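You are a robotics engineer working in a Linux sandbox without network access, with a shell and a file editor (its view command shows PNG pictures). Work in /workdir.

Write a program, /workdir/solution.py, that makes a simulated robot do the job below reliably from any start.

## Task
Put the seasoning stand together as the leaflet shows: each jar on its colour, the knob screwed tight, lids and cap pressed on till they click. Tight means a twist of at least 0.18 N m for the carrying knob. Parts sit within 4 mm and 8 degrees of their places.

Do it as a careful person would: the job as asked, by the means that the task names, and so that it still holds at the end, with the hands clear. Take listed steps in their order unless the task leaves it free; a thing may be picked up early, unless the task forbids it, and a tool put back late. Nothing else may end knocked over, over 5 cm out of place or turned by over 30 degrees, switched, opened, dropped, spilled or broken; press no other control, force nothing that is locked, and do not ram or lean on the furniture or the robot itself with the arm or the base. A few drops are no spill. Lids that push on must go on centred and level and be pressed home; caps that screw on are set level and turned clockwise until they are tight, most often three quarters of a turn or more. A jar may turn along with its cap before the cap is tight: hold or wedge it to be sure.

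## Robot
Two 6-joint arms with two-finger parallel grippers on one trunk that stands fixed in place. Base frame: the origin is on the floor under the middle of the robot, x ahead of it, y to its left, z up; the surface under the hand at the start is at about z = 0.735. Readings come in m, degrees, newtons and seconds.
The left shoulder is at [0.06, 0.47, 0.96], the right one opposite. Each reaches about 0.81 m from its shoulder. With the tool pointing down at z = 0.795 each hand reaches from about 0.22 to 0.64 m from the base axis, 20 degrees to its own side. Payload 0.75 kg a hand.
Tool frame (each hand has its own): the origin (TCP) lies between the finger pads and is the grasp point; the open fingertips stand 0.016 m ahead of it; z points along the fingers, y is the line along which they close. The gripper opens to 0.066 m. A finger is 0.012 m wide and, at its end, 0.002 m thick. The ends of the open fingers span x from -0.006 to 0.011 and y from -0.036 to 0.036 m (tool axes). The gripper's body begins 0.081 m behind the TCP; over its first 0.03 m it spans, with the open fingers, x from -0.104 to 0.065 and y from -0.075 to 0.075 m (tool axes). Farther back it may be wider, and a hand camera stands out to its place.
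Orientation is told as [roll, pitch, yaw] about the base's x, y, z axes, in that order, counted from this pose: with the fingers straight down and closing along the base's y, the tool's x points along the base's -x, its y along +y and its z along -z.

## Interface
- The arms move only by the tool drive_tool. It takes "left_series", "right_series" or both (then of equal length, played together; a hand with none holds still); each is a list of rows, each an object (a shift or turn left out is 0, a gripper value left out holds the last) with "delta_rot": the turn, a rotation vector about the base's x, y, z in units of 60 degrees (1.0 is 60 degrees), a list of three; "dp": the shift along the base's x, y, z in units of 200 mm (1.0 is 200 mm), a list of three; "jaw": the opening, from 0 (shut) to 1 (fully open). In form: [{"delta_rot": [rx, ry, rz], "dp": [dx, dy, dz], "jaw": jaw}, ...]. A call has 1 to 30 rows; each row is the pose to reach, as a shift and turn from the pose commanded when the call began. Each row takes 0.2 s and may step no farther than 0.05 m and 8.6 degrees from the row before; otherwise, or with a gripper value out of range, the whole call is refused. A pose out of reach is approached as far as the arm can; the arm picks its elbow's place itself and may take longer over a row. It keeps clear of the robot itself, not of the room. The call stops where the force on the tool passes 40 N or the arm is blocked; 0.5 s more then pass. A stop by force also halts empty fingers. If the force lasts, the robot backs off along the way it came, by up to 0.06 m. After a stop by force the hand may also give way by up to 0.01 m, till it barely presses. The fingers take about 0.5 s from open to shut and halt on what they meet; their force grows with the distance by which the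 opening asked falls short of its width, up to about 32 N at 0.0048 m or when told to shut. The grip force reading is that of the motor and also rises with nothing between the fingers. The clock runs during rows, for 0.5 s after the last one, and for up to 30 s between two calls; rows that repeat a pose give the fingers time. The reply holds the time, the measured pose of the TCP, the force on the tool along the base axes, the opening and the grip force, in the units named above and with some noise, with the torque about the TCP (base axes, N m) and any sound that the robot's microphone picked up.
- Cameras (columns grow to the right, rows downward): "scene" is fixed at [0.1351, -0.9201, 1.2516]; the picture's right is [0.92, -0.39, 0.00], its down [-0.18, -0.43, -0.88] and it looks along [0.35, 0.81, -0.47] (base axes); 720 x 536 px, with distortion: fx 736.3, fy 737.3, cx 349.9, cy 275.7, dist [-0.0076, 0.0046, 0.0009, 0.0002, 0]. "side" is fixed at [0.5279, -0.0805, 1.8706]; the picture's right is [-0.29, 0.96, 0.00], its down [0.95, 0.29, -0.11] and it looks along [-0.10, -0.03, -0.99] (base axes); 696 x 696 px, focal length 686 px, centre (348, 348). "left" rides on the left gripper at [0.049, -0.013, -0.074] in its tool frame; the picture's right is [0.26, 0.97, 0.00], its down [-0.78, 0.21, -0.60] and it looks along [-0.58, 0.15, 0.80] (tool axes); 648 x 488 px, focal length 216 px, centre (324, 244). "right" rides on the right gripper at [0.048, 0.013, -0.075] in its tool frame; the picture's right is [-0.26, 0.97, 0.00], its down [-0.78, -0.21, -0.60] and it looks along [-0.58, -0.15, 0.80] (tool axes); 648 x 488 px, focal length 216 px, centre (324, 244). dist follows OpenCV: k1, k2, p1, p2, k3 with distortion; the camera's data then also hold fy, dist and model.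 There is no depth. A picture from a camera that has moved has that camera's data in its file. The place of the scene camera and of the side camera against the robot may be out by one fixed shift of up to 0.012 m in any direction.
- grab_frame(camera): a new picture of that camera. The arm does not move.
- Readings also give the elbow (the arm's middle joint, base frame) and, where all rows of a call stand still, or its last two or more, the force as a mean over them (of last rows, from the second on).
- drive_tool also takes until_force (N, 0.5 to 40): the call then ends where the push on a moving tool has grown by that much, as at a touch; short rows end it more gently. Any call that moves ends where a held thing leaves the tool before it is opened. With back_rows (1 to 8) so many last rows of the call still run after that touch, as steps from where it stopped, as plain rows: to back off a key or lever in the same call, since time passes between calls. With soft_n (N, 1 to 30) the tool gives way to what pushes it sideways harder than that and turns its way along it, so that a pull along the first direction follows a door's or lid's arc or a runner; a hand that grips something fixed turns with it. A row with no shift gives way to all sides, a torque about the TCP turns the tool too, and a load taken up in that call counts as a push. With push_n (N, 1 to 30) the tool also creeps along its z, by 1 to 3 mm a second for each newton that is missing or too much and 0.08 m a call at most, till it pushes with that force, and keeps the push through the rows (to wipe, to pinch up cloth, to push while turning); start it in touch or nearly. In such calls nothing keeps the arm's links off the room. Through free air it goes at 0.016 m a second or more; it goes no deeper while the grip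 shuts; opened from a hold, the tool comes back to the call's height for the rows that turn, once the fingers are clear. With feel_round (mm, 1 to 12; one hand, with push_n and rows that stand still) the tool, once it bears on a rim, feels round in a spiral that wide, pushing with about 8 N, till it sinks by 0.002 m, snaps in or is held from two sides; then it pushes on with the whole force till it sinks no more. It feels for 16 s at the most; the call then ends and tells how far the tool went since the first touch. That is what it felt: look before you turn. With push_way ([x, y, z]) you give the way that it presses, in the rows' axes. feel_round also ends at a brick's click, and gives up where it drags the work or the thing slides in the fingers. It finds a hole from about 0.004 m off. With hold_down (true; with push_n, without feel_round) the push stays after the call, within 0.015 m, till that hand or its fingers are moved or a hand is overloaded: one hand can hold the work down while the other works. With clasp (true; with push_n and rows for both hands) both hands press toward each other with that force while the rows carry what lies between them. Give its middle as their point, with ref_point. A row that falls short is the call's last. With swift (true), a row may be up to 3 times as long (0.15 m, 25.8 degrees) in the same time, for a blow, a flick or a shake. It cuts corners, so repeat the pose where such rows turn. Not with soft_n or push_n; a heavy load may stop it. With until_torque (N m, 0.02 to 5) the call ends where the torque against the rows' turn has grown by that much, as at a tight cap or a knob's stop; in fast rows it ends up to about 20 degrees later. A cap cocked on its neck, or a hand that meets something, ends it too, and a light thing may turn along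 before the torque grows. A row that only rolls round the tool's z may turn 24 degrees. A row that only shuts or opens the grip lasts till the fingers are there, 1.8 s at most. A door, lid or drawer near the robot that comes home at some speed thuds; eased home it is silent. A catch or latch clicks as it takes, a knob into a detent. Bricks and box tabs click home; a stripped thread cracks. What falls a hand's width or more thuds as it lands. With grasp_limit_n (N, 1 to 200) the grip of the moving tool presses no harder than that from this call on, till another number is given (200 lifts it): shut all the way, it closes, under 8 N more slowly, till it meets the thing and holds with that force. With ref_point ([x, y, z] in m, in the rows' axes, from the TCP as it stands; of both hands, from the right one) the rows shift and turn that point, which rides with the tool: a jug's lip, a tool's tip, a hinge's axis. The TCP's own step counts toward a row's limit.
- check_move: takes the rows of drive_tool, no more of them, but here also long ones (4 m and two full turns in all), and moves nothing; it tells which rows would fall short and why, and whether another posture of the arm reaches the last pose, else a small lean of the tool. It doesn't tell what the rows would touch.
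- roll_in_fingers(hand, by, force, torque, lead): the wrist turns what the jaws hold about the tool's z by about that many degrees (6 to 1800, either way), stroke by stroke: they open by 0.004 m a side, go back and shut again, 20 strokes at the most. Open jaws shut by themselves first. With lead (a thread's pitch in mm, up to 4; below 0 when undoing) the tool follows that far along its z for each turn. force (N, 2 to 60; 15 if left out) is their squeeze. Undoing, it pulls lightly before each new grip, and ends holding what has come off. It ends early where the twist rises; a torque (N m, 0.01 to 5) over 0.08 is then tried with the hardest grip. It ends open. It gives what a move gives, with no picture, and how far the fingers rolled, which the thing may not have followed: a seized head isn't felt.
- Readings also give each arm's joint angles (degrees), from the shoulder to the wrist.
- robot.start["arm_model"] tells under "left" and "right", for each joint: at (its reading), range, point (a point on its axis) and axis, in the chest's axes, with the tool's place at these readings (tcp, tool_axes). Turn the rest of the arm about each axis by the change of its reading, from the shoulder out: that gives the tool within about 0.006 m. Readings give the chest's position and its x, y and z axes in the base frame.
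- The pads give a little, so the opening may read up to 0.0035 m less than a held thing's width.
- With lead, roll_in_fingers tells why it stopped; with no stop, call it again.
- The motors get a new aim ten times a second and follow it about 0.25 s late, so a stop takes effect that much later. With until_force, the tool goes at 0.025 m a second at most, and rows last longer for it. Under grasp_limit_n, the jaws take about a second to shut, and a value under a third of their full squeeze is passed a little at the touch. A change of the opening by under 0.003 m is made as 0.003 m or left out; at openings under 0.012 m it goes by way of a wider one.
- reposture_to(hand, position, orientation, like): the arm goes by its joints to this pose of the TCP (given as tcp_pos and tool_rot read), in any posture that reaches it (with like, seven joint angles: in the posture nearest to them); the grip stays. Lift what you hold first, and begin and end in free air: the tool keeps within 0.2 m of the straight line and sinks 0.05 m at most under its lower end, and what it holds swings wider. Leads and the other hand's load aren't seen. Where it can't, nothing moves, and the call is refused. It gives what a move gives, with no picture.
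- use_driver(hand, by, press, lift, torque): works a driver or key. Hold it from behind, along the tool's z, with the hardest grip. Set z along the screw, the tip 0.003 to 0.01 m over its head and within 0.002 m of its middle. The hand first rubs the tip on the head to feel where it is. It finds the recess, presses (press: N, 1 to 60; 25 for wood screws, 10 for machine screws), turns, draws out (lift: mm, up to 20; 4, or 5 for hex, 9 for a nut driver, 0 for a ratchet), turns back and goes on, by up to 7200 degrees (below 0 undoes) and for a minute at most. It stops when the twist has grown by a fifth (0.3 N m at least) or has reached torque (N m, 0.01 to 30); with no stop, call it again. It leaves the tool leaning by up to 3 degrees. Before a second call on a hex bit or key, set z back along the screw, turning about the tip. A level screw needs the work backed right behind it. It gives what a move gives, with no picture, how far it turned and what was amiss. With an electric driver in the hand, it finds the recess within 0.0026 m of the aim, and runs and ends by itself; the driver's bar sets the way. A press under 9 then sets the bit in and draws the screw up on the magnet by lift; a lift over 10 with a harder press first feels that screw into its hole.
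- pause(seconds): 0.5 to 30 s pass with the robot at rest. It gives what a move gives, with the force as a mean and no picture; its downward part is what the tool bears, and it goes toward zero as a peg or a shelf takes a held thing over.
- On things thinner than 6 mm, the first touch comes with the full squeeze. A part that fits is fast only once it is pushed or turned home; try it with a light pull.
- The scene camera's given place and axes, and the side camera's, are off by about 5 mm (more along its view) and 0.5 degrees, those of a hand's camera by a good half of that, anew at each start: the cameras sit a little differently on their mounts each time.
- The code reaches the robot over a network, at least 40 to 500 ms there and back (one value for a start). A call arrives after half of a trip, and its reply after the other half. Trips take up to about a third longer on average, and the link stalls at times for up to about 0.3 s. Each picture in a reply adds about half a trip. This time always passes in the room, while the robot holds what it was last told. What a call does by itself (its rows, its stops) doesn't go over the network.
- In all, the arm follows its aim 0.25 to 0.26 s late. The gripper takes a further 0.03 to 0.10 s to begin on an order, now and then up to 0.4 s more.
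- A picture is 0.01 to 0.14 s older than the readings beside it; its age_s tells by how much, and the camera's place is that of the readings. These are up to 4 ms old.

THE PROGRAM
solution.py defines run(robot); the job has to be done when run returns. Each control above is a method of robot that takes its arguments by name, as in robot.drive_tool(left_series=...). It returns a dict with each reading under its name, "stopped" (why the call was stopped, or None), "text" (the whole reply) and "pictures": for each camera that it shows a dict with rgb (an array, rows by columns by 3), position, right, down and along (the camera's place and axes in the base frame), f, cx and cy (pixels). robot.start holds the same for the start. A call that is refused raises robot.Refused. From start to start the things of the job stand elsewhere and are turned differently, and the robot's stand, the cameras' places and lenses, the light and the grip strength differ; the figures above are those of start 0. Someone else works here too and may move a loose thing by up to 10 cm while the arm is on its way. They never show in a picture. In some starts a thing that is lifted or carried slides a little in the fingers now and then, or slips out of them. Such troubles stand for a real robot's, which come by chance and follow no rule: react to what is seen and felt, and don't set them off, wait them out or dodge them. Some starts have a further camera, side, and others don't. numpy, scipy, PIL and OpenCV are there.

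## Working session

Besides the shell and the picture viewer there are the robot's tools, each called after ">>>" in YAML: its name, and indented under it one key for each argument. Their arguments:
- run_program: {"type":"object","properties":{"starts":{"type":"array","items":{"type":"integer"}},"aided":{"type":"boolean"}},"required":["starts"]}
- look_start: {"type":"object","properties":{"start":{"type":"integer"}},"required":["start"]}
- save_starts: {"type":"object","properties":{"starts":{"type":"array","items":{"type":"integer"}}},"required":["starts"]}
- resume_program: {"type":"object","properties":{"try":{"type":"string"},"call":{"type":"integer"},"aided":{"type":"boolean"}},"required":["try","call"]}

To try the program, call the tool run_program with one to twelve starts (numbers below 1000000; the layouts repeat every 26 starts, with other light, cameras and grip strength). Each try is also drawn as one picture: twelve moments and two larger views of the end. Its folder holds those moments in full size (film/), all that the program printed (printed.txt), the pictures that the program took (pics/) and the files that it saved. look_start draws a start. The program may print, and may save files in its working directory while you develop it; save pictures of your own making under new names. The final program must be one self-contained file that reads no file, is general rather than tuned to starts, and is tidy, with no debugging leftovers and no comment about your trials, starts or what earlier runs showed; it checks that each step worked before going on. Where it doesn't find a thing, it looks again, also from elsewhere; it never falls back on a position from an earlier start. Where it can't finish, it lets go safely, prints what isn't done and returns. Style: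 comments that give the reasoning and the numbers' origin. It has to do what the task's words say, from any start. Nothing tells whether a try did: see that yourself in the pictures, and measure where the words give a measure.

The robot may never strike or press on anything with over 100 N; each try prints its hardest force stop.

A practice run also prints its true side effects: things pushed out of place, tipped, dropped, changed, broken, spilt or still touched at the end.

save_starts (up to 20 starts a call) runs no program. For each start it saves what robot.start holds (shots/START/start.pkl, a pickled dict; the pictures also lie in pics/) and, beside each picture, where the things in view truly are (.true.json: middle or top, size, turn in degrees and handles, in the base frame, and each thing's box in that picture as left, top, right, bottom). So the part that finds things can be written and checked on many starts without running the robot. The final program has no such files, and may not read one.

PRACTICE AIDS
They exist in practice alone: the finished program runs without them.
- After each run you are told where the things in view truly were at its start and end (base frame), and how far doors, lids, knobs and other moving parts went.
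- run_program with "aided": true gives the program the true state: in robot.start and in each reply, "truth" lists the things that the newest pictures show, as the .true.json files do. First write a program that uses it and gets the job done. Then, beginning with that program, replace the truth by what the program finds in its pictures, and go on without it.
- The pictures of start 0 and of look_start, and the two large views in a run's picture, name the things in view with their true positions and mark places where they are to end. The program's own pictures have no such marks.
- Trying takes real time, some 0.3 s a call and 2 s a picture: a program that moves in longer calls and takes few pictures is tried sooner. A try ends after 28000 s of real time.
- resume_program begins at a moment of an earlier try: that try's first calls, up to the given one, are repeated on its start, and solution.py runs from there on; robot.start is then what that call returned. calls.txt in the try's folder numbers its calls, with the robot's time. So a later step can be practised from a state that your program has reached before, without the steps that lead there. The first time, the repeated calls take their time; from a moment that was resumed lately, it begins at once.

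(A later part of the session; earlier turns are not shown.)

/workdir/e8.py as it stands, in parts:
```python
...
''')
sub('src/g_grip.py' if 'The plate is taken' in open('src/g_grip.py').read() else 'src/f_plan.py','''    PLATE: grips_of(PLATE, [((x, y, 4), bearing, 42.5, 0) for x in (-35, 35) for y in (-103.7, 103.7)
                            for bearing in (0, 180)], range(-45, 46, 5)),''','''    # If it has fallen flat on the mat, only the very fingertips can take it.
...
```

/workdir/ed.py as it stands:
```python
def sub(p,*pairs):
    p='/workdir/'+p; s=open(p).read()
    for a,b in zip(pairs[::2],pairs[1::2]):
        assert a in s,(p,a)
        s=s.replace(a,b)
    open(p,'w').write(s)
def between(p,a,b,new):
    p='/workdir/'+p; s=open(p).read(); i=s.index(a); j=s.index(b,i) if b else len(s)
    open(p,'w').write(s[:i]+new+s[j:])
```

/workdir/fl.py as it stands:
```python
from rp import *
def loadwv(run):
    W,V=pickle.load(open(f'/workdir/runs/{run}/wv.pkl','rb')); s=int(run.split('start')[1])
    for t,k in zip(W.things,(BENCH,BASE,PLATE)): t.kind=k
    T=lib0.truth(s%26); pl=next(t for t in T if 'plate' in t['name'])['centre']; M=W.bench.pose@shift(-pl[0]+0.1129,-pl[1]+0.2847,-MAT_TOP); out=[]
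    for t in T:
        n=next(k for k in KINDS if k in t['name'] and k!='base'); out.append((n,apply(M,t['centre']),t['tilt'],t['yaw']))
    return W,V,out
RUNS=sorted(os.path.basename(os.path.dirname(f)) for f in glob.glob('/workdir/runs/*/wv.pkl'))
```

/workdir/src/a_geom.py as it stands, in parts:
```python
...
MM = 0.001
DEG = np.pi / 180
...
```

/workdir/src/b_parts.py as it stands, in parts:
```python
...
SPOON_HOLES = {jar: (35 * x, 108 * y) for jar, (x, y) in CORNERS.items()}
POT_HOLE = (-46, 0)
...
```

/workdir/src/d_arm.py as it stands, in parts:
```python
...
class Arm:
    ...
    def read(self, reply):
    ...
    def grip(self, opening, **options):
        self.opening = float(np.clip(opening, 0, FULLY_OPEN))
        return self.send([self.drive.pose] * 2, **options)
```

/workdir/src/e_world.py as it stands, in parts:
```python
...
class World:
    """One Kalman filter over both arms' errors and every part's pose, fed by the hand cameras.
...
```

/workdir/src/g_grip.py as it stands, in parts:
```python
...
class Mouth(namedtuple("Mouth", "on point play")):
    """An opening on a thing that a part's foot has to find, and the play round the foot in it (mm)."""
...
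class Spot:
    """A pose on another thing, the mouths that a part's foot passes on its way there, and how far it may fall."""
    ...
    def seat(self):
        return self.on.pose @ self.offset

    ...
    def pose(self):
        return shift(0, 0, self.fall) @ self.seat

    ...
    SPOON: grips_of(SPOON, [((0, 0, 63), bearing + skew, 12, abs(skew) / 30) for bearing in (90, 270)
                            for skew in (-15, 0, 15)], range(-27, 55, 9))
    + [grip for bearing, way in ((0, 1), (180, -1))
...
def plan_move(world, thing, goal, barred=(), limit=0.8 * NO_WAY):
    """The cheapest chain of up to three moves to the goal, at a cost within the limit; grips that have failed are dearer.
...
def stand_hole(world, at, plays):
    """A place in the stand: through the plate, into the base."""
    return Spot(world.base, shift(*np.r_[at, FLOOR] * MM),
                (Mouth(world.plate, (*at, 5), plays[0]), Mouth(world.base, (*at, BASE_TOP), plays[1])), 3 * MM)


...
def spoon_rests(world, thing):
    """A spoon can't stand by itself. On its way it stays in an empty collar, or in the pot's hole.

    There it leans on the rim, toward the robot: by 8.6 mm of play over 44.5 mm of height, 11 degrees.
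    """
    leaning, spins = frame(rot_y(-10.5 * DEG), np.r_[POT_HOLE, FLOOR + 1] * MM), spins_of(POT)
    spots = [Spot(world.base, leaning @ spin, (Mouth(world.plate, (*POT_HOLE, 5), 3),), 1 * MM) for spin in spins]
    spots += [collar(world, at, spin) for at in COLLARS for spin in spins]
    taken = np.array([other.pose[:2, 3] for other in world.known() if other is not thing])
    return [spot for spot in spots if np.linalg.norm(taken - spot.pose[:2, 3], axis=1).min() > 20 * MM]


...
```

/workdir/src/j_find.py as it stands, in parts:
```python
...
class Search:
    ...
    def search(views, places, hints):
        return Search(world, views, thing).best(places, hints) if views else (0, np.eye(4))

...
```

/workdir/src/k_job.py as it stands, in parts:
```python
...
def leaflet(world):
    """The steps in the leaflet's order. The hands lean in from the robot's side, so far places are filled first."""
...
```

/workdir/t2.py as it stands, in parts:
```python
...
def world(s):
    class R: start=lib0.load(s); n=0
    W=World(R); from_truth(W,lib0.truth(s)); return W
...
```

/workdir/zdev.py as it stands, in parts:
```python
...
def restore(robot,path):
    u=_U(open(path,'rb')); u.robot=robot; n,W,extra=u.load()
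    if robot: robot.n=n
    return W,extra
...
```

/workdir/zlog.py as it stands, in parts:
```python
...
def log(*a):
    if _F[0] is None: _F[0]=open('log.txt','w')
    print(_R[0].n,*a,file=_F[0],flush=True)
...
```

>>> run_program:
  starts: [200,202,205,206,207,209]
  aided: true

```text
start 200: the program ran to its end; ended at 1132 s after 855 calls; force stops 0; side effects: none; picture: runs/025_start200/film.png
truly, at the start (base frame, m): bamboo spacer middle [0.367, -0.24, 0.75], turned -180.0 degrees; bamboo guard plate middle [0.595, 0.179, 0.763], turned -90.0 degrees; chilli jar middle [0.37, -0.42, 0.77], turned 168.0 degrees; sugar jar middle [0.461, -0.503, 0.78], turned -4.0 degrees; peanut jar middle [0.538, -0.383, 0.78], turned 106.0 degrees; pickle jar middle [0.528, -0.451, 0.78], turned -90.0 degrees; bamboo spoon middle [0.445, 0.269, 0.796], turned -90.0 degrees; bamboo spoon middle [0.445, 0.209, 0.796], turned -90.0 degrees; bamboo spoon middle [0.445, 0.149, 0.796], turned -90.0 degrees; bamboo spoon middle [0.445, 0.089, 0.796], turned -90.0 degrees; toothpick pot middle [0.615, -0.021, 0.78], turned -143.0 degrees; carrying knob middle [0.522, -0.29, 0.76], turned 139.0 degrees; jar lid middle [0.649, -0.153, 0.757], turned -138.0 degrees; jar lid middle [0.598, -0.285, 0.757], turned -88.0 degrees; jar lid middle [0.642, -0.402, 0.757], turned -37.0 degrees; jar lid middle [0.558, -0.532, 0.756], turned 96.0 degrees
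truly, at the end (base frame, m): bamboo spacer middle [0.483, -0.105, 0.78], turned -162.0 degrees; bamboo guard plate middle [0.483, -0.106, 0.797], turned -90.0 degrees; chilli jar middle [0.447, -0.051, 0.79], turned 135.0 degrees; sugar jar middle [0.448, -0.163, 0.79], turned 38.0 degrees; peanut jar middle [0.517, -0.05, 0.79], turned 132.0 degrees; pickle jar middle [0.517, -0.162, 0.79], turned -7.0 degrees; bamboo spoon middle [0.517, 0.002, 0.806], turned -92.0 degrees; bamboo spoon middle [0.446, 0.002, 0.807], turned -89.0 degrees; bamboo spoon middle [0.448, -0.214, 0.806], turned -89.0 degrees; bamboo spoon middle [0.519, -0.214, 0.806], turned -89.0 degrees; toothpick pot middle [0.438, -0.106, 0.79], turned -65.0 degrees; carrying knob middle [0.483, -0.106, 0.845], turned 112.0 degrees; jar lid middle [0.448, -0.163, 0.83], turned -131.0 degrees; jar lid middle [0.517, -0.05, 0.83], turned -63.0 degrees; jar lid middle [0.447, -0.051, 0.83], turned 6.0 degrees; jar lid middle [0.517, -0.162, 0.83], turned 150.0 degrees
left []
done 17 calls 855 real 2290 cpu 229

start 202: the program ran to its end; ended at 1307 s after 881 calls; force stops 0; side effects: none; picture: runs/025_start202/film.png
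truly, at the start (base frame, m): bamboo spacer middle [0.363, -0.24, 0.75], turned -101.0 degrees; bamboo guard plate middle [0.595, 0.229, 0.763], turned -90.0 degrees; chilli jar middle [0.413, -0.311, 0.78], turned 106.0 degrees; sugar jar middle [0.434, -0.43, 0.78], turned 146.0 degrees; peanut jar middle [0.528, -0.311, 0.78], turned -90.0 degrees; pickle jar middle [0.528, -0.401, 0.78], turned -90.0 degrees; bamboo spoon middle [0.445, 0.319, 0.796], turned -90.0 degrees; bamboo spoon middle [0.445, 0.259, 0.796], turned -90.0 degrees; bamboo spoon middle [0.445, 0.199, 0.796], turned -90.0 degrees; bamboo spoon middle [0.445, 0.139, 0.796], turned -90.0 degrees; toothpick pot middle [0.596, 0.048, 0.78], turned -100.0 degrees; carrying knob middle [0.51, -0.231, 0.79], turned -90.0 degrees; jar lid middle [0.625, -0.131, 0.757], turned -90.0 degrees; jar lid middle [0.625, -0.221, 0.757], turned -90.0 degrees; jar lid middle [0.617, -0.328, 0.757], turned -165.0 degrees; jar lid middle [0.618, -0.446, 0.757], turned 128.0 degrees
truly, at the end (base frame, m): bamboo spacer middle [0.479, -0.059, 0.78], turned -110.0 degrees; bamboo guard plate middle [0.479, -0.059, 0.797], turned -91.0 degrees; chilli jar middle [0.445, -0.002, 0.79], turned 77.0 degrees; sugar jar middle [0.443, -0.115, 0.79], turned -173.0 degrees; peanut jar middle [0.513, -0.002, 0.79], turned -59.0 degrees; pickle jar middle [0.513, -0.116, 0.79], turned -84.0 degrees; bamboo spoon middle [0.443, 0.05, 0.806], turned -90.0 degrees; bamboo spoon middle [0.513, 0.049, 0.806], turned -89.0 degrees; bamboo spoon middle [0.444, -0.166, 0.806], turned -89.0 degrees; bamboo spoon middle [0.514, -0.166, 0.806], turned -90.0 degrees; toothpick pot middle [0.432, -0.06, 0.79], turned -159.0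 degrees; carrying knob middle [0.479, -0.059, 0.845], turned -79.0 degrees; jar lid middle [0.443, -0.115, 0.83], turned -84.0 degrees; jar lid middle [0.445, -0.002, 0.83], turned -60.0 degrees; jar lid middle [0.513, -0.116, 0.83], turned -138.0 degrees; jar lid middle [0.513, -0.002, 0.83], turned -152.0 degrees
Setback: the pickle jar slipped out of the fingers
left []
done 17 calls 881 real 2557 cpu 253

start 205: the program ran to its end; ended at 869 s after 417 calls; force stops 0; side effects: sn guard is still touched; picture: runs/025_start205/film.png
truly, at the start (base frame, m): bamboo spacer middle [0.381, -0.24, 0.75], turned -145.0 degrees; bamboo guard plate middle [0.595, 0.229, 0.763], turned -90.0 degrees; chilli jar middle [0.368, -0.35, 0.77], turned -129.0 degrees; sugar jar middle [0.431, -0.542, 0.76], turned 3.0 degrees; peanut jar middle [0.454, -0.25, 0.78], turned 174.0 degrees; pickle jar middle [0.528, -0.401, 0.78], turned -90.0 degrees; bamboo spoon middle [0.445, 0.319, 0.796], turned -90.0 degrees; bamboo spoon middle [0.445, 0.259, 0.796], turned -90.0 degrees; bamboo spoon middle [0.445, 0.199, 0.796], turned -90.0 degrees; bamboo spoon middle [0.445, 0.139, 0.796], turned -90.0 degrees; toothpick pot middle [0.655, 0.006, 0.78], turned 36.0 degrees; carrying knob middle [0.559, -0.232, 0.76], turned 110.0 degrees; jar lid middle [0.607, -0.122, 0.757], turned 160.0 degrees; jar lid middle [0.625, -0.221, 0.757], turned -90.0 degrees; jar lid middle [0.574, -0.328, 0.757], turned 174.0 degrees; jar lid middle [0.636, -0.441, 0.757], turned -135.0 degrees
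truly, at the end (base frame, m): bamboo spacer middle [0.483, -0.055, 0.78], turned 14.0 degrees; bamboo guard plate middle [0.481, -0.106, 0.825], turned -90.0 degrees; chilli jar middle [0.368, -0.35, 0.77], turned -129.0 degrees; sugar jar middle [0.431, -0.542, 0.76], turned 3.0 degrees; peanut jar middle [0.429, -0.365, 0.77], turned 169.0 degrees; pickle jar middle [0.528, -0.401, 0.78], turned -90.0 degrees; bamboo spoon middle [0.445, 0.319, 0.796], turned -90.0 degrees; bamboo spoon middle [0.445, 0.259, 0.796], turned -90.0 degrees; bamboo spoon middle [0.445, 0.199, 0.796], turned -90.0 degrees; bamboo spoon middle [0.445, 0.139, 0.796], turned -90.0 degrees; toothpick pot middle [0.365, -0.19, 0.77], turned -4.0 degrees; carrying knob middle [0.565, -0.23, 0.76], turned 35.0 degrees; jar lid middle [0.607, -0.122, 0.757], turned 160.0 degrees; jar lid middle [0.625, -0.221, 0.757], turned -90.0 degrees; jar lid middle [0.574, -0.328, 0.757], turned 175.0 degrees; jar lid middle [0.636, -0.441, 0.757], turned -135.0 degrees
Setback: the pot has been moved
Setback: the base isn't seen where it was
Setback: the spacer isn't seen where it was
Setback: the cap has been moved
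Setback: the base isn't seen where it was
Setback: the base isn't seen where it was
Setback: the base isn't seen where it was
Setback: the base isn't seen where it was
olution.py", line 2311, in g
    r=f(*a,**k)
  File "solution.py", line 2185, in bring
    recover(world, trouble, goal)
    ~~~~~~~^^^^^^^^^^^^^^^^^^^^^^
  File "solution.py", line 2310, in g
    if before: before(*a,**k)
               ~~~~~~^^^^^^^^
  File "solution.py", line 2327, in _rec
    if len(STAT)>7: raise KeyboardInterrupt
                    ^^^^^^^^^^^^^^^^^^^^^^^
KeyboardInterrupt

done 1 calls 417 real 1364 cpu 263

start 206: the program ran to its end; ended at 1412 s after 967 calls; force stops 0; side effects: none; picture: runs/025_start206/film.png
truly, at the start (base frame, m): bamboo spacer middle [0.343, -0.22, 0.75], turned -2.0 degrees; bamboo guard plate middle [0.595, 0.229, 0.763], turned -90.0 degrees; chilli jar middle [0.365, -0.287, 0.774], turned -1.0 degrees; sugar jar middle [0.455, -0.46, 0.78], turned -11.0 degrees; peanut jar middle [0.545, -0.312, 0.78], turned -152.0 degrees; pickle jar middle [0.533, -0.391, 0.78], turned -11.0 degrees; bamboo spoon middle [0.445, 0.319, 0.796], turned -90.0 degrees; bamboo spoon middle [0.445, 0.259, 0.796], turned -90.0 degrees; bamboo spoon middle [0.445, 0.199, 0.796], turned -90.0 degrees; bamboo spoon middle [0.445, 0.139, 0.796], turned -90.0 degrees; toothpick pot middle [0.606, 0.04, 0.78], turned 13.0 degrees; carrying knob middle [0.51, -0.231, 0.79], turned -90.0 degrees; jar lid middle [0.645, -0.118, 0.757], turned 146.0 degrees; jar lid middle [0.625, -0.221, 0.757], turned -90.0 degrees; jar lid middle [0.641, -0.326, 0.757], turned 82.0 degrees; jar lid middle [0.619, -0.469, 0.757], turned 36.0 degrees
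truly, at the end (base frame, m): bamboo spacer middle [0.482, -0.059, 0.78], turned 94.0 degrees; bamboo guard plate middle [0.483, -0.058, 0.797], turned -92.0 degrees; chilli jar middle [0.448, -0.002, 0.79], turned -134.0 degrees; sugar jar middle [0.446, -0.114, 0.79], turned 27.0 degrees; peanut jar middle [0.52, -0.004, 0.79], turned -118.0 degrees; pickle jar middle [0.517, -0.116, 0.79], turned 55.0 degrees; bamboo spoon middle [0.522, 0.049, 0.806], turned -91.0 degrees; bamboo spoon middle [0.45, 0.051, 0.806], turned -90.0 degrees; bamboo spoon middle [0.444, -0.166, 0.806], turned -91.0 degrees; bamboo spoon middle [0.514, -0.168, 0.806], turned -92.0 degrees; toothpick pot middle [0.436, -0.058, 0.79], turned -38.0 degrees; carrying knob middle [0.483, -0.058, 0.845], turned -89.0 degrees; jar lid middle [0.446, -0.114, 0.83], turned 154.0 degrees; jar lid middle [0.448, -0.002, 0.83], turned -57.0 degrees; jar lid middle [0.517, -0.116, 0.83], turned 104.0 degrees; jar lid middle [0.52, -0.004, 0.83], turned 112.0 degrees
Setback: the spoon 2 isn't seen where it was
left []
done 17 calls 967 real 2637 cpu 245

start 207: the program ran to its end; ended at 1186 s after 837 calls; force stops 0; side effects: none; picture: runs/025_start207/film.png
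truly, at the start (base frame, m): bamboo spacer middle [0.4, -0.23, 0.76], turned 133.0 degrees; bamboo guard plate middle [0.595, 0.229, 0.763], turned -90.0 degrees; chilli jar middle [0.36, -0.296, 0.77], turned -151.0 degrees; sugar jar middle [0.437, -0.463, 0.78], turned -3.0 degrees; peanut jar middle [0.528, -0.311, 0.78], turned -90.0 degrees; pickle jar middle [0.511, -0.445, 0.78], turned 94.0 degrees; bamboo spoon middle [0.445, 0.319, 0.796], turned -90.0 degrees; bamboo spoon middle [0.445, 0.259, 0.796], turned -90.0 degrees; bamboo spoon middle [0.445, 0.199, 0.796], turned -90.0 degrees; bamboo spoon middle [0.445, 0.139, 0.796], turned -90.0 degrees; toothpick pot middle [0.657, 0.052, 0.78], turned -47.0 degrees; carrying knob middle [0.51, -0.231, 0.79], turned -90.0 degrees; jar lid middle [0.625, -0.131, 0.757], turned -90.0 degrees; jar lid middle [0.631, -0.211, 0.757], turned -121.0 degrees; jar lid middle [0.625, -0.311, 0.757], turned -90.0 degrees; jar lid middle [0.602, -0.418, 0.757], turned -106.0 degrees
truly, at the end (base frame, m): bamboo spacer middle [0.481, -0.054, 0.78], turned 129.0 degrees; bamboo guard plate middle [0.482, -0.054, 0.797], turned -92.0 degrees; chilli jar middle [0.448, 0.002, 0.79], turned -120.0 degrees; sugar jar middle [0.445, -0.11, 0.79], turned 39.0 degrees; peanut jar middle [0.517, 0.001, 0.79], turned -45.0 degrees; pickle jar middle [0.515, -0.113, 0.79], turned 164.0 degrees; bamboo spoon middle [0.52, 0.052, 0.806], turned -93.0 degrees; bamboo spoon middle [0.45, 0.055, 0.806], turned -92.0 degrees; bamboo spoon middle [0.444, -0.161, 0.806], turned -91.0 degrees; bamboo spoon middle [0.513, -0.164, 0.806], turned -92.0 degrees; toothpick pot middle [0.434, -0.053, 0.79], turned -135.0 degrees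; carrying knob middle [0.481, -0.055, 0.845], turned -83.0 degrees; jar lid middle [0.445, -0.11, 0.83], turned -88.0 degrees; jar lid middle [0.448, 0.002, 0.83], turned -94.0 degrees; jar lid middle [0.515, -0.113, 0.83], turned -63.0 degrees; jar lid middle [0.517, 0.001, 0.83], turned -43.0 degrees
Setback: the cap isn't seen where it was
Setback: no cap is known within reach
Setback: no cap is known within reach
left ['cap on the pot']
done 16 calls 837 real 2338 cpu 245

start 209: the program ran to its end; ended at 1653 s after 947 calls; force stops 2, the hardest at 45 N; side effects: none; picture: runs/025_start209/film.png
truly, at the start (base frame, m): bamboo spacer middle [0.362, -0.197, 0.75], turned -116.0 degrees; bamboo guard plate middle [0.595, 0.229, 0.763], turned -90.0 degrees; chilli jar middle [0.364, -0.262, 0.77], turned 75.0 degrees; sugar jar middle [0.443, -0.444, 0.78], turned -144.0 degrees; peanut jar middle [0.528, -0.311, 0.78], turned -90.0 degrees; pickle jar middle [0.543, -0.403, 0.78], turned -154.0 degrees; bamboo spoon middle [0.445, 0.319, 0.796], turned -90.0 degrees; bamboo spoon middle [0.445, 0.259, 0.796], turned -90.0 degrees; bamboo spoon middle [0.445, 0.199, 0.796], turned -90.0 degrees; bamboo spoon middle [0.445, 0.139, 0.796], turned -90.0 degrees; toothpick pot middle [0.66, 0.057, 0.78], turned -99.0 degrees; carrying knob middle [0.51, -0.231, 0.79], turned -90.0 degrees; jar lid middle [0.643, -0.126, 0.757], turned 10.0 degrees; jar lid middle [0.624, -0.234, 0.757], turned -157.0 degrees; jar lid middle [0.625, -0.311, 0.757], turned -90.0 degrees; jar lid middle [0.634, -0.454, 0.757], turned -115.0 degrees
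truly, at the end (base frame, m): bamboo spacer middle [0.482, -0.055, 0.78], turned -149.0 degrees; bamboo guard plate middle [0.483, -0.056, 0.797], turned -91.0 degrees; chilli jar middle [0.448, 0.0, 0.79], turned 59.0 degrees; sugar jar middle [0.446, -0.111, 0.79], turned -99.0 degrees; peanut jar middle [0.517, 0.0, 0.79], turned -40.0 degrees; pickle jar middle [0.516, -0.112, 0.79], turned -95.0 degrees; bamboo spoon middle [0.518, 0.053, 0.807], turned -90.0 degrees; bamboo spoon middle [0.447, -0.165, 0.806], turned -91.0 degrees; bamboo spoon middle [0.516, -0.164, 0.806], turned -90.0 degrees; bamboo spoon middle [0.428, -0.045, 0.801], turned -128.0 degrees; toothpick pot middle [0.296, -0.121, 0.77], turned -178.0 degrees; carrying knob middle [0.482, -0.055, 0.845], turned -89.0 degrees; jar lid middle [0.446, -0.111, 0.83], turned 12.0 degrees; jar lid middle [0.448, 0.0, 0.83], turned -128.0 degrees; jar lid middle [0.516, -0.112, 0.83], turned -76.0 degrees; jar lid middle [0.517, 0.0, 0.83], turned -46.0 degrees
Setback: the right hand doesn't get round the spoon 1
Setback: the right hand doesn't get round the spoon 1
Setback: the spoon 1 isn't seen where it was
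Setback: no spoon 1 is known within reach
left ['spoon beside the chilli jar', 'toothpick pot in its hole', 'cap on the pot']
done 14 calls 947 real 2877 cpu 321
```

```bash
cd /workdir; grep -nE "TAKE spoon|RECOVER|STOP|DONE spoon|LOCATE spoon" runs/025_start209/log.txt | cut -d: -f2- | sed -E 's/ +/ /g; s/\. / /g; s/\.\]/]/g; s/\[ /[/g' | cut -c1-170; echo;  grep -nE "TAKE spoon|RECOVER|STOP|DONE spoon|LOCATE spoon" runs/025_start206/log.txt | cut -d: -f2- | sed -E 's/ +/ /g; s/\. / /g; s/\.\]/]/g; s/\[ /[/g' | cut -c1-170; ls runs/025_start209/*.state | tail -8; cat g4.py
```

```text
296 STOP stopped in row 27 (right hand): the torque grew by the amount asked; the commanded pose is now the measured on
305 STOP stopped in row 5 (right hand): the torque grew by the amount asked; the commanded pose is now the measured one
613 TAKE spoon 1(z1.0): left at[0 0 63] pitch 18 q[-35 34 89 -21 47 67] op 28 cost 5.4 to [435 -56 757] z1.0
637 DONE spoon 1 foot [-62 8 5.5] tilt [-5.8 -0.2] yaw 6.8 | base foot [-0.8 -0.2 0 ] tilt [0 0] yaw 0.1 TRUE d[13 2 1] tilt 25 yaw -89.0
637 TAKE spoon 1(z1.0): right at[0 0 63] pitch 9 q[50 41 74 1 53 -48] op 28 cost 2.6 to [515 -164 758] z1.0
651 RECOVER the right hand doesn't get round the spoon 1 []
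651 TAKE spoon 1(z1.0): right at[0 0 63] pitch 0 q[54 42 73 -11 56 -33] op 28 cost 3.2 to [515 -164 758] z1.0
656 STOP stopped in row 5 (right hand): the force on the tool passed its limit at 45 N (the readings are from after the
659 STOP stopped in row 4 (right hand): the force on the tool passed its limit at 42 N (the readings are from after the
660 RECOVER the right hand doesn't get round the spoon 1 []
660 TAKE spoon 2(z1.0): left at[0 0 63] pitch 0 q[-35 34 88 -0 59 54] op 28 cost 6.8 to [444 139 748] z1.0
684 DONE spoon 2 foot [-37 194 -0.1] tilt [0.6 0.4] yaw -30.0 | base foot [-0.4 0.4 0 ] tilt [0 0] yaw -0.1 TRUE d[1 -1 -1] tilt 0 yaw -120.0
684 TAKE spoon 2(z1.0): right at[0 0 63] pitch 45 q[58 61 48 3 26 -5] op 28 cost 4.7 to [515 -163 758] z1.0
719 DONE spoon 2 foot [35 -108.5 10.5] tilt [0.1 0.6] yaw 0.3 | base foot [0.3 0 0 ] tilt [0 0] yaw -0.6 TRUE d[2 -0 -2] tilt 0 yaw -90.0
719 TAKE spoon 3(z1.0): left at[0 0 63] pitch -9 q[-32 31 94 7 59 53] op 28 cost 7.1 to [444 139 748] z1.0
743 DONE spoon 3 foot [-37.6 194.4 -0 ] tilt [0.1 0 ] yaw -29.9 | base foot [-0.8 0.4 0 ] tilt [0 0] yaw -0.5 TRUE d[2 -0 -1] tilt 0 yaw -120.0
743 TAKE spoon 3(z1.0): right at[0 0 63] pitch 45 q[58 60 49 1 25 -4] op 28 cost 5.0 to [443 -162 758] z1.0
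786 DONE spoon 3 foot [-34.5 -108.5 10.4] tilt [-0.1 0.4] yaw -1.1 | base foot [-0.8 0.3 0 ] tilt [0 0] yaw -0.3 TRUE d[3 -2 -1] tilt 0 yaw -91.0
786 TAKE spoon 4(z1.0): left at[0 0 63] pitch 18 q[-12 24 109 -29 46 97] op 28 cost 3.3 to [515 53 758] z1.0
821 DONE spoon 4 foot [36.4 108.1 10 ] tilt [-0.3 -0.1] yaw 2.5 | base foot [-1.2 -0.8 0 ] tilt [0 0] yaw -0.1 TRUE d[2 1 -0] tilt 1 yaw -90.0
821 TAKE spoon 1(z0.9): right at[-4 0 55] pitch -38 q[72 50 88 -79 64 -57] op 28 cost 10.2 to [445 52 758] z1.0
827 RECOVER the spoon 1 isn't seen where it was ['spoon 1']
842 LOCATE spoon 1 False
894 LOCATE spoon 1 False
894 RECOVER no spoon 1 is known within reach ['spoon 1']
946 LOCATE spoon 1 False

300 STOP stopped in row 26 (right hand): the torque grew by the amount asked; the commanded pose is now the measured on
308 STOP stopped in row 5 (right hand): the torque grew by the amount asked; the commanded pose is now the measured one
638 TAKE spoon 1(z1.0): left at[0 0 63] pitch 18 q[-35 34 89 -19 47 67] op 28 cost 5.5 to [433 -59 757] z1.0
663 DONE spoon 1 foot [-42.3 -1.5 12 ] tilt [-15.5 0.6] yaw -7.4 | base foot [0.3 -2 0 ] tilt [0 0] yaw -1.6 TRUE d[3 0 -2] tilt 17 yaw -99.0
663 TAKE spoon 1(z1.0): right at[0 0 63] pitch 0 q[54 41 74 -14 56 -22] op 28 cost 2.5 to [511 -168 758] z1.0
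708 DONE spoon 1 foot [35.2 -107.9 9.9] tilt [-0.5 -0.3] yaw 0.4 | base foot [-0.2 -2 0 ] tilt [0 0] yaw -1.6 TRUE d[4 -0 -1] tilt 0 yaw -92.0
708 TAKE spoon 2(z1.0): left at[0 0 63] pitch 18 q[-29 30 98 -23 45 77] op 28 cost 5.5 to [433 -57 757] z1.0
731 DONE spoon 2 foot [-39.4 4.3 15.7] tilt [-20 -6.4] yaw 19.4 | base foot [0.8 -1.6 0 ] tilt [0 0] yaw -1.3 TRUE d[4 -4 -6] tilt 25 yaw -93.0
731 TAKE spoon 2(z0.9): right at[0 0 63] pitch 0 q[53 36 85 -17 42 -46] op 28 cost 2.5 to [442 -166 758] z1.0
734 RECOVER the spoon 2 isn't seen where it was ['spoon 2']
748 LOCATE spoon 2 True [419 -65 807] axis [-0.35, -0.25, 0.9] TRUE d[7 2 -4] tilt 25 yaw -93.0
748 TAKE spoon 2(z0.9): right at[0 0 63] pitch -9 q[53 35 86 -17 42 -21] op 28 cost 2.5 to [441 -166 758] z1.0
789 DONE spoon 2 foot [-35.5 -108.2 10 ] tilt [-0.2 -0.1] yaw 0.1 | base foot [0.3 -2.7 0 ] tilt [0 0] yaw -1.5 TRUE d[4 1 -1] tilt 0 yaw -91.0
789 TAKE spoon 4(z1.0): left at[0 0 63] pitch 18 q[-14 21 113 -25 39 80] op 28 cost 3.4 to [517 48 758] z1.0
823 DONE spoon 4 foot [35 107.8 9.3] tilt [-0.8 1.2] yaw -6.6 | base foot [0.8 -2.1 0 ] tilt [0 0] yaw -1.4 TRUE d[2 1 1] tilt 2 yaw -97.0
823 TAKE spoon 4(z1.0): left at[0 0 63] pitch 27 q[-36 50 60 -25 52 59] op 28 cost 3.8 to [517 48 758] z1.0
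863 DONE spoon 4 foot [35.6 108.7 9.8] tilt [0.3 -0.2] yaw 1.0 | base foot [1 -2.1 0 ] tilt [0 0] yaw -1.4 TRUE d[4 0 -1] tilt 0 yaw -91.0
863 TAKE spoon 3(z1.0): left at[0 0 63] pitch 9 q[-25 27 101 -10 48 72] op 28 cost 2.4 to [447 50 758] z1.0
894 DONE spoon 3 foot [-35 108.2 9.7] tilt [-0.3 0.6] yaw 1.6 | base foot [0.3 -2.5 0 ] tilt [0 0] yaw -1.5 TRUE d[3 0 -1] tilt 0 yaw -90.0
runs/025_start209/b0473.state
runs/025_start209/b0520.state
runs/025_start209/b0547.state
runs/025_start209/b0575.state
runs/025_start209/b0613.state
runs/025_start209/b0719.state
runs/025_start209/b0786.state
runs/025_start209/b0821.state
import pickle,sys,numpy as np
L=pickle.load(open(f'runs/{sys.argv[1]}/log.pkl','rb')); last=None
for n,k,kw,o in L:
    for t in o.get('truth') or []:
        if sys.argv[2] in t['name']:
            c=(tuple(t['centre']),t['tilt'])
            if c!=last: print(n,k,kw.get('camera'),c,t['yaw'])
            last=c
    if n>int(sys.argv[3]): break
```

```bash
cd /workdir && cat dev.py; cat t7.py; grep -h "DONE spoon" runs/02[1235]_*/log.txt | grep -E "tilt \[ ?-[0-9]{2}|tilt [12][0-9] " | sed -E 's/.*TRUE//' | awk '{for(i=1;i<=NF;i++) if($i=="tilt") print $(i+1)}' | sort -n | uniq -c | tr '\n' ';'
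```

```text
import pickle,sys,glob
for f in sorted(glob.glob('/workdir/src/[a-y]_*.py')): exec(compile(open(f).read(),f,'exec'))
np.set_printoptions(linewidth=200,suppress=True,precision=2)
from fl import *
import time
def build(r):
    W,V,T=loadwv(r); cnt={}
    for t in W.things: t.fast=False; t.alarms=0
    for a in W.arms: a.errors*=0
    for k,at in enumerate(COLLARS):
        s=W.add('spoon %d'%k,SPOON); sp=collar(W,at); W.put(s,sp.seat,spread(MM,DEG)); s.mouths=sp.mouths
    for n,c,tilt,yaw in T:
        if n in('spoon','plate'): continue
        cnt[n]=cnt.get(n,0)+1; th=W.add(n+' %d'%cnt[n],KINDS[n])
        if tilt>5: p=Search(W,V,th).best(grid(-0.02,0.02,-0.02,0.02,4*MM)+c)[1]
        else: p=shift(c[0],c[1],ground(W,c[None],th)[0])
        W.put(th,p,spread(MM,DEG))
    th=W.add('cap',CAP); W.put(th,Search(W,V,th).best(table(W))[1],spread(MM,DEG))
    return W
def fake(W,parts,goal,shifts=2):
    for _ in range(6):
        moves={t:plan_move(W,t,goal) for t in parts}; t=min(moves,key=lambda t:moves[t].cost); m=moves[t]
        o=shifts and m.cost>14 and in_the_way(W,t,goal,m.cost)
        if o: shifts-=1; print('   SHIFT',o.name,'for',t.name,round(m.cost)); fake(W,[o],front_spot(W,o),shifts); continue
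        if m.arm is None: print('   NONE',t.name,(t.pose[:3,3]/MM).round()); t.place=goal.seat; return t
        if m.cost>(5.5 if m.to is goal else 8): print('  ',desc(t,m).replace('. ',' ').replace('  ',' ').replace('  ',' '))
        N[0]+=1; t.place=m.to.seat; t.mouths=m.to.mouths
        if m.to is goal:
            if goal.mouths: W.stand.append(t)
            return t
N=[0]
if __name__=='__main__':
  for r in sys.argv[1:]:
    W=build(r); steps=leaflet(W); t0=time.time(); N[0]=0; S=shut_in(W,steps); print(r,int(r.split('start')[1])%26,'early',[t.name for t in S])
    for t in S:
        if t.middle[0]>W.base.pose[0,3]: fake(W,[t],front_spot(W,t))
    done=[]
    for parts,goal in steps: done.append(fake(W,[p for p in parts if p not in done],goal))
    print('  %d moves %.0fs'%(N[0],time.time()-t0),flush=True)
      4 10;     23 11;     10 12;      8 13;      3 14;      4 15;      5 16;      3 17;      1 18;      2 25;
```

```bash
cd /workdir && cat > s1.py <<'E'
from dev import *
import dev,time,re,os
exec(open('/workdir/zdev.py').read(),dev.__dict__); dev.World.look=dev._look
from dev import *
def spoon_states():
    out=[]
    for d in sorted(glob.glob('runs/02[125]_start*')):
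        m=re.search(r'^(\d+) BRING spoon',open(d+'/log.txt').read(),re.M)
        if m: out.append(d+'/b%04d.state'%int(m.group(1)))
    return out
def dry(f,verbose=False):
    W,names=restore(None,f); steps=[s for s in leaflet(W) if s.text.startswith('spoon')]; done=[]; txt=[]
    for _,parts,goal in steps:
        for k in range(4):
            moves={t:plan_move(W,t,goal) for t in parts if t not in done}; t=min(moves,key=lambda t:moves[t].cost); m=moves[t]
            if m.arm is None: txt.append('NONE'); done.append(t); t.place=goal.seat; break
            T=t.pose@m.tool; sk=np.arctan2(m.grip.pose[0,1],m.grip.pose[1,1])
            where='G' if m.to is goal else 'pot' if m.to.on is W.base and m.to.seat[2,2]<0.99 else 'own' if m.to.on is W.base else 'c%d'%round((m.to.offset[1,3]/MM-194.7)/60)
            txt.append('%s%s p%d k%d>%s %.1f'%(t.name[-1],m.arm.side[0].upper(),round(np.arccos(-m.grip.pose[2,2])/DEG),round((np.arctan2(m.grip.pose[1,1],m.grip.pose[0,1])/DEG+90)%180-90),where,m.cost))
            t.place=m.to.seat; t.mouths=m.to.mouths
            if m.to is goal: done.append(t); W.stand.append(t); break
    return (W.bench.pose[:2,3]/MM).round(),txt
if __name__=='__main__':
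    for f in spoon_states()[int(sys.argv[1])::int(sys.argv[2])]:
        t0=time.time(); b,txt=dry(f); print(f[5:17],b,' | '.join(txt),'%.0fs'%(time.time()-t0),flush=True)
E
export OMP_NUM_THREADS=1 OPENBLAS_NUM_THREADS=1; cp -r src /tmp/src_try; python - <<'E'
from ed import *
sub('src/g_grip.py','for skew in (-15, 0, 15)], range(-27, 55, 9))','for skew in range(-45, 46, 15)], range(-27, 55, 9))')
sub('src/g_grip.py','''    spots = [Spot(world.base, leaning @ spin, (Mouth(world.plate, (*POT_HOLE, 5), 3),), 1 * MM) for spin in spins]
''','''    spots = []
''')
E
(python s1.py 0 2 > o1.txt 2>&1 & python s1.py 1 2 > o2.txt 2>&1; wait); sort -k3,4 o1.txt o2.txt
```

```text
021_start144 [480.  -8.] 1L p0 k0>c0 10.2 | 1R p54 k0>G 8.3 | 4L p36 k15>G 8.6 | 2L p9 k0>G 2.6 | 3L p0 k0>G 2.2 2s
021_start140 [480.  -8.] NONE | 4L p36 k15>G 8.9 | 2L p9 k0>G 2.5 | 3L p0 k0>G 2.1 1s
022_start158 [481.  40.] NONE | 4L p27 k15>G 4.2 | 2L p0 k0>G 2.3 | 3L p0 k0>G 2.1 1s
022_start170 [481. -11.] 1L p0 k0>c0 10.3 | 1L p9 k0>c0 10.4 | 1L p9 k0>c0 10.4 | 1L p9 k0>c0 10.4 | 4L p36 k15>G 9.0 | 2L p9 k0>G 2.5 | 3L p0 k0>G 2.1 2s
021_start141 [480. -52.] 1L p0 k0>c0 6.9 | 1R p45 k0>G 4.8 | 2L p0 k0>c0 7.1 | 2R p45 k0>G 5.0 | 3L p18 k0>G 3.2 | 4L p9 k0>G 2.4 1s
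021_start142 [482. -52.] 1L p0 k0>c0 6.9 | 1R p45 k0>G 4.8 | 2L p0 k0>c0 7.1 | 2R p45 k0>G 5.0 | 3L p18 k0>G 3.2 | 4L p9 k0>G 2.4 1s
022_start164 [474. -52.] 1R p45 k-15>G 6.1 | 2L p0 k0>c0 7.1 | 2R p45 k0>G 5.0 | 3L p18 k0>G 3.0 | 4L p0 k0>G 2.3 1s
022_start173 [484. -54.] 1L p0 k0>c0 6.9 | 1R p45 k0>G 4.7 | 2L p0 k0>c0 7.0 | 2R p45 k0>G 4.9 | 3L p18 k0>G 3.1 | 4L p9 k0>G 2.4 1s
025_start202 [485. -54.] 1L p0 k0>c0 6.9 | 1R p45 k0>G 4.8 | 2L p0 k0>c0 7.1 | 2R p45 k0>G 5.0 | 3L p18 k0>G 3.3 | 4L p9 k0>G 2.4 1s
021_start138 [471. -54.] 1R p45 k-15>G 6.2 | 2L p0 k0>c0 7.3 | 2R p45 k0>G 5.3 | 3L p18 k0>G 3.0 | 4L p0 k0>G 2.3 1s
022_start155 [482. -55.] 1L p0 k0>c0 6.9 | 1R p45 k0>G 4.7 | 2L p0 k0>c0 7.0 | 2R p45 k0>G 4.9 | 3L p18 k0>G 3.3 | 4L p9 k0>G 2.4 1s
021_start150 [485. -55.] 1R p45 k-15>G 6.9 | 2L p0 k0>c0 7.2 | 2R p45 k0>G 5.0 | 3L p18 k0>G 3.2 | 4L p9 k0>G 2.4 1s
022_start153 [480. -55.] 1R p45 k-15>G 6.5 | 2L p0 k0>c0 7.0 | 2R p45 k0>G 4.9 | 3L p18 k0>G 3.1 | 4L p9 k0>G 2.4 1s
021_start131 [480. -56.] 1L p0 k0>c0 6.9 | 1R p45 k0>G 4.8 | 2L p0 k0>c0 7.1 | 2R p45 k0>G 5.0 | 3L p18 k0>G 3.2 | 4L p9 k0>G 2.4 1s
021_start136 [479. -56.] 1L p0 k0>c0 7.0 | 1R p45 k0>G 4.9 | 2L p0 k0>c0 7.4 | 2R p45 k0>G 5.3 | 3L p18 k0>G 3.3 | 4L p9 k0>G 2.4 1s
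025_start207 [482. -56.] 1L p0 k0>c0 6.9 | 1R p45 k0>G 4.8 | 2L p0 k0>c0 7.2 | 2R p45 k0>G 5.0 | 4L p18 k15>G 3.4 | 3L p9 k0>G 2.4 1s
025_start209 [481. -56.] 1L p0 k0>c0 6.8 | 1R p45 k0>G 4.7 | 2L p0 k0>c0 7.0 | 2R p45 k0>G 4.9 | 3L p18 k0>G 3.3 | 4L p9 k0>G 2.4 1s
025_start206 [479. -57.] 1L p0 k0>c0 6.9 | 1R p45 k0>G 4.8 | 2L p0 k0>c0 7.2 | 2R p45 k0>G 5.1 | 4L p18 k15>G 3.4 | 3L p9 k0>G 2.4 1s
021_start146 [481. -58.] 1L p0 k0>c0 6.9 | 1R p45 k0>G 4.7 | 2L p0 k0>c0 7.1 | 2R p45 k0>G 5.0 | 4L p18 k15>G 3.4 | 3L p9 k0>G 2.3 1s
022_start152 [486. -59.] 1L p0 k0>c0 6.9 | 1R p45 k0>G 4.8 | 2L p0 k0>c0 7.1 | 2R p45 k0>G 5.0 | 4L p18 k15>G 3.4 | 3L p9 k0>G 2.4 1s
022_start159 [480. -60.] 1L p0 k0>c0 6.9 | 1R p45 k0>G 4.8 | 2L p0 k0>c0 7.2 | 2R p45 k0>G 5.1 | 3L p18 k0>G 3.3 | 4L p9 k0>G 2.4 1s
021_start133 [479. -61.] 1L p0 k0>c0 6.9 | 1R p45 k0>G 4.8 | 2L p0 k0>c0 7.1 | 2R p45 k0>G 5.1 | 3L p18 k0>G 3.1 | 4L p9 k0>G 2.3 1s
021_start135 [486. -66.] 1L p0 k0>c0 7.1 | 1R p45 k0>G 4.9 | 2L p0 k0>c0 7.6 | 2R p36 k0>G 5.4 | 4L p27 k15>G 4.2 | 3L p9 k0>G 2.6 1s
022_start161 [487. -66.] 1L p0 k0>c0 7.0 | 1R p45 k0>G 4.8 | 2L p0 k0>c0 7.3 | 2R p45 k0>G 5.2 | 4L p27 k15>G 3.8 | 3L p9 k0>G 2.5 1s
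022_start163 [482. 140.] 4L p18 k15>G 4.0 | 1L p9 k0>G 2.5 | 2L p0 k0>G 2.2 | 3L p9 k0>G 2.2 0s
021_start149 [ 485. -107.] 1R p36 k-15>G 4.4 | 2L p0 k0>c0 5.9 | 2R p27 k0>G 3.7 | 4L p27 k15>G 4.0 | 3L p18 k0>G 2.8 2s
025_start200 [ 489. -115.] 1R p36 k0>G 4.3 | 3L p0 k0>c0 5.8 | 3R p27 k0>G 3.6 | 4L p36 k15>G 4.6 | 2L p18 k0>G 2.9 2s
022_start169 [ 535. -110.] 1R p36 k-15>G 6.3 | 2L p9 k0>c0 7.2 | 2R p36 k0>G 4.4 | 4L p45 k15>G 6.2 | 3L p27 k15>G 3.7 2s
```

```bash
cd /workdir && export OMP_NUM_THREADS=1 OPENBLAS_NUM_THREADS=1; python - <<'E'
from ed import *
sub('src/g_grip.py','''    spots = []
''','''    spots = [Spot(world.base, s.offset @ spin, s.mouths, s.fall) for at in SPOON_HOLES.values() for s in [stand_hole(world, at, (1.6, 0.7))] for spin in spins]
''')
sub('s1.py',"else 'own' if m.to.on","else 'own%s'%(m.to.offset[:2,3]/MM).round() if m.to.on")
E
(python s1.py 0 2 > o1.txt 2>&1 & python s1.py 1 2 > o2.txt 2>&1; wait); sort -k3,4 o1.txt o2.txt | sed 's/\. */ /g; s/ \([0-9]\) |/.\1 |/g' | awk 'NR<=8 || NR>=23'
```

```text
021_start140 [480 -8 ] 1L p0 k0>own[-35 108 ] 6.5 | 1R p27 k0>G 4.7 | 2L p0 k0>own[-35 108 ] 6.5 | 2R p27 k0>G 4.7 | 3L p9 k0>G 2.5 | 4L p0 k0>G 2 2 25s
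021_start144 [480 -8 ] 1L p0 k0>c0 10.2 | 1R p54 k0>G 8.3 | 4L p36 k15>G 8.6 | 2L p9 k0>G 2.6 | 3L p0 k0>G 2 2 53s
022_start158 [481 40 ] 4L p27 k0>own[ -35 -108 ] 6.5 | 4R p18 k0>G 2.9 | 3L p27 k15>G 4.1 | 1L p0 k0>G 2.3 | 2L p0 k0>G 2 1 29s
022_start170 [481 -11 ] 1L p0 k0>own[-35 108 ] 8.1 | 1R p27 k0>G 6.3 | 2L p0 k0>own[-35 108 ] 8.1 | 2R p27 k0>G 6.3 | 3L p9 k0>G 2.5 | 4L p0 k0>G 2 2 36s
021_start141 [480 -52 ] 1L p9 k0>own[-35 108 ] 5.9 | 1R p27 k0>G 3.9 | 2L p9 k0>own[-35 108 ] 5.9 | 2R p27 k0>G 3.9 | 3L p18 k0>G 3.2 | 4L p9 k0>G 2 4 5s
021_start142 [482 -52 ] 1L p9 k0>own[-35 108 ] 5.9 | 1R p27 k0>G 3.9 | 2L p9 k0>own[-35 108 ] 6.0 | 2R p27 k0>G 3.9 | 3L p18 k0>G 3.2 | 4L p9 k0>G 2 4 6s
022_start164 [474 -52 ] 2L p0 k0>own[-35 108 ] 5.4 | 2R p18 k0>G 3.1 | 1L p9 k0>own[-35 108 ] 5.3 | 1R p18 k0>G 3.1 | 3L p18 k0>G 3.0 | 4L p0 k0>G 2 3 29s
022_start173 [484 -54 ] 1L p9 k0>own[-35 108 ] 5.8 | 1R p27 k0>G 3.8 | 2L p9 k0>own[-35 108 ] 5.8 | 2R p27 k0>G 3.8 | 3L p18 k0>G 3.1 | 4L p9 k0>G 2 4 7s
021_start135 [486 -66 ] 1L p18 k0>own[-35 108 ] 6.3 | 1R p27 k0>G 3.8 | 2L p9 k0>own[-35 108 ] 6.4 | 2R p27 k0>G 3.8 | 4L p27 k15>G 4.2 | 3L p9 k0>G 2 6 6s
022_start161 [487 -66 ] 1L p9 k0>own[-35 108 ] 6.0 | 1R p18 k0>G 3.6 | 2L p9 k0>own[-35 108 ] 6.1 | 2R p18 k0>G 3.6 | 4L p27 k15>G 3.8 | 3L p9 k0>G 2 5 6s
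022_start163 [482 140 ] 4L p18 k15>G 4.0 | 1L p9 k0>G 2.5 | 2L p0 k0>G 2.2 | 3L p9 k0>G 2 2 0s
021_start149 [ 485 -107 ] 1R p36 k-15>G 4.4 | 2L p18 k0>own[-35 108 ] 5.8 | 2R p18 k0>G 3.1 | 4L p27 k15>G 4.0 | 3L p18 k0>G 2 8 3s
025_start200 [ 489 -115 ] 1R p36 k0>G 4.3 | 3L p0 k0>c0 5.8 | 3R p27 k0>G 3.6 | 4L p36 k15>G 4.6 | 2L p18 k0>G 2 9 4s
022_start169 [ 535 -110 ] 1R p36 k-15>G 6.3 | 2L p9 k0>c0 7.2 | 2R p36 k0>G 4.4 | 4L p45 k15>G 6.2 | 3L p27 k15>G 3 7 4s
```

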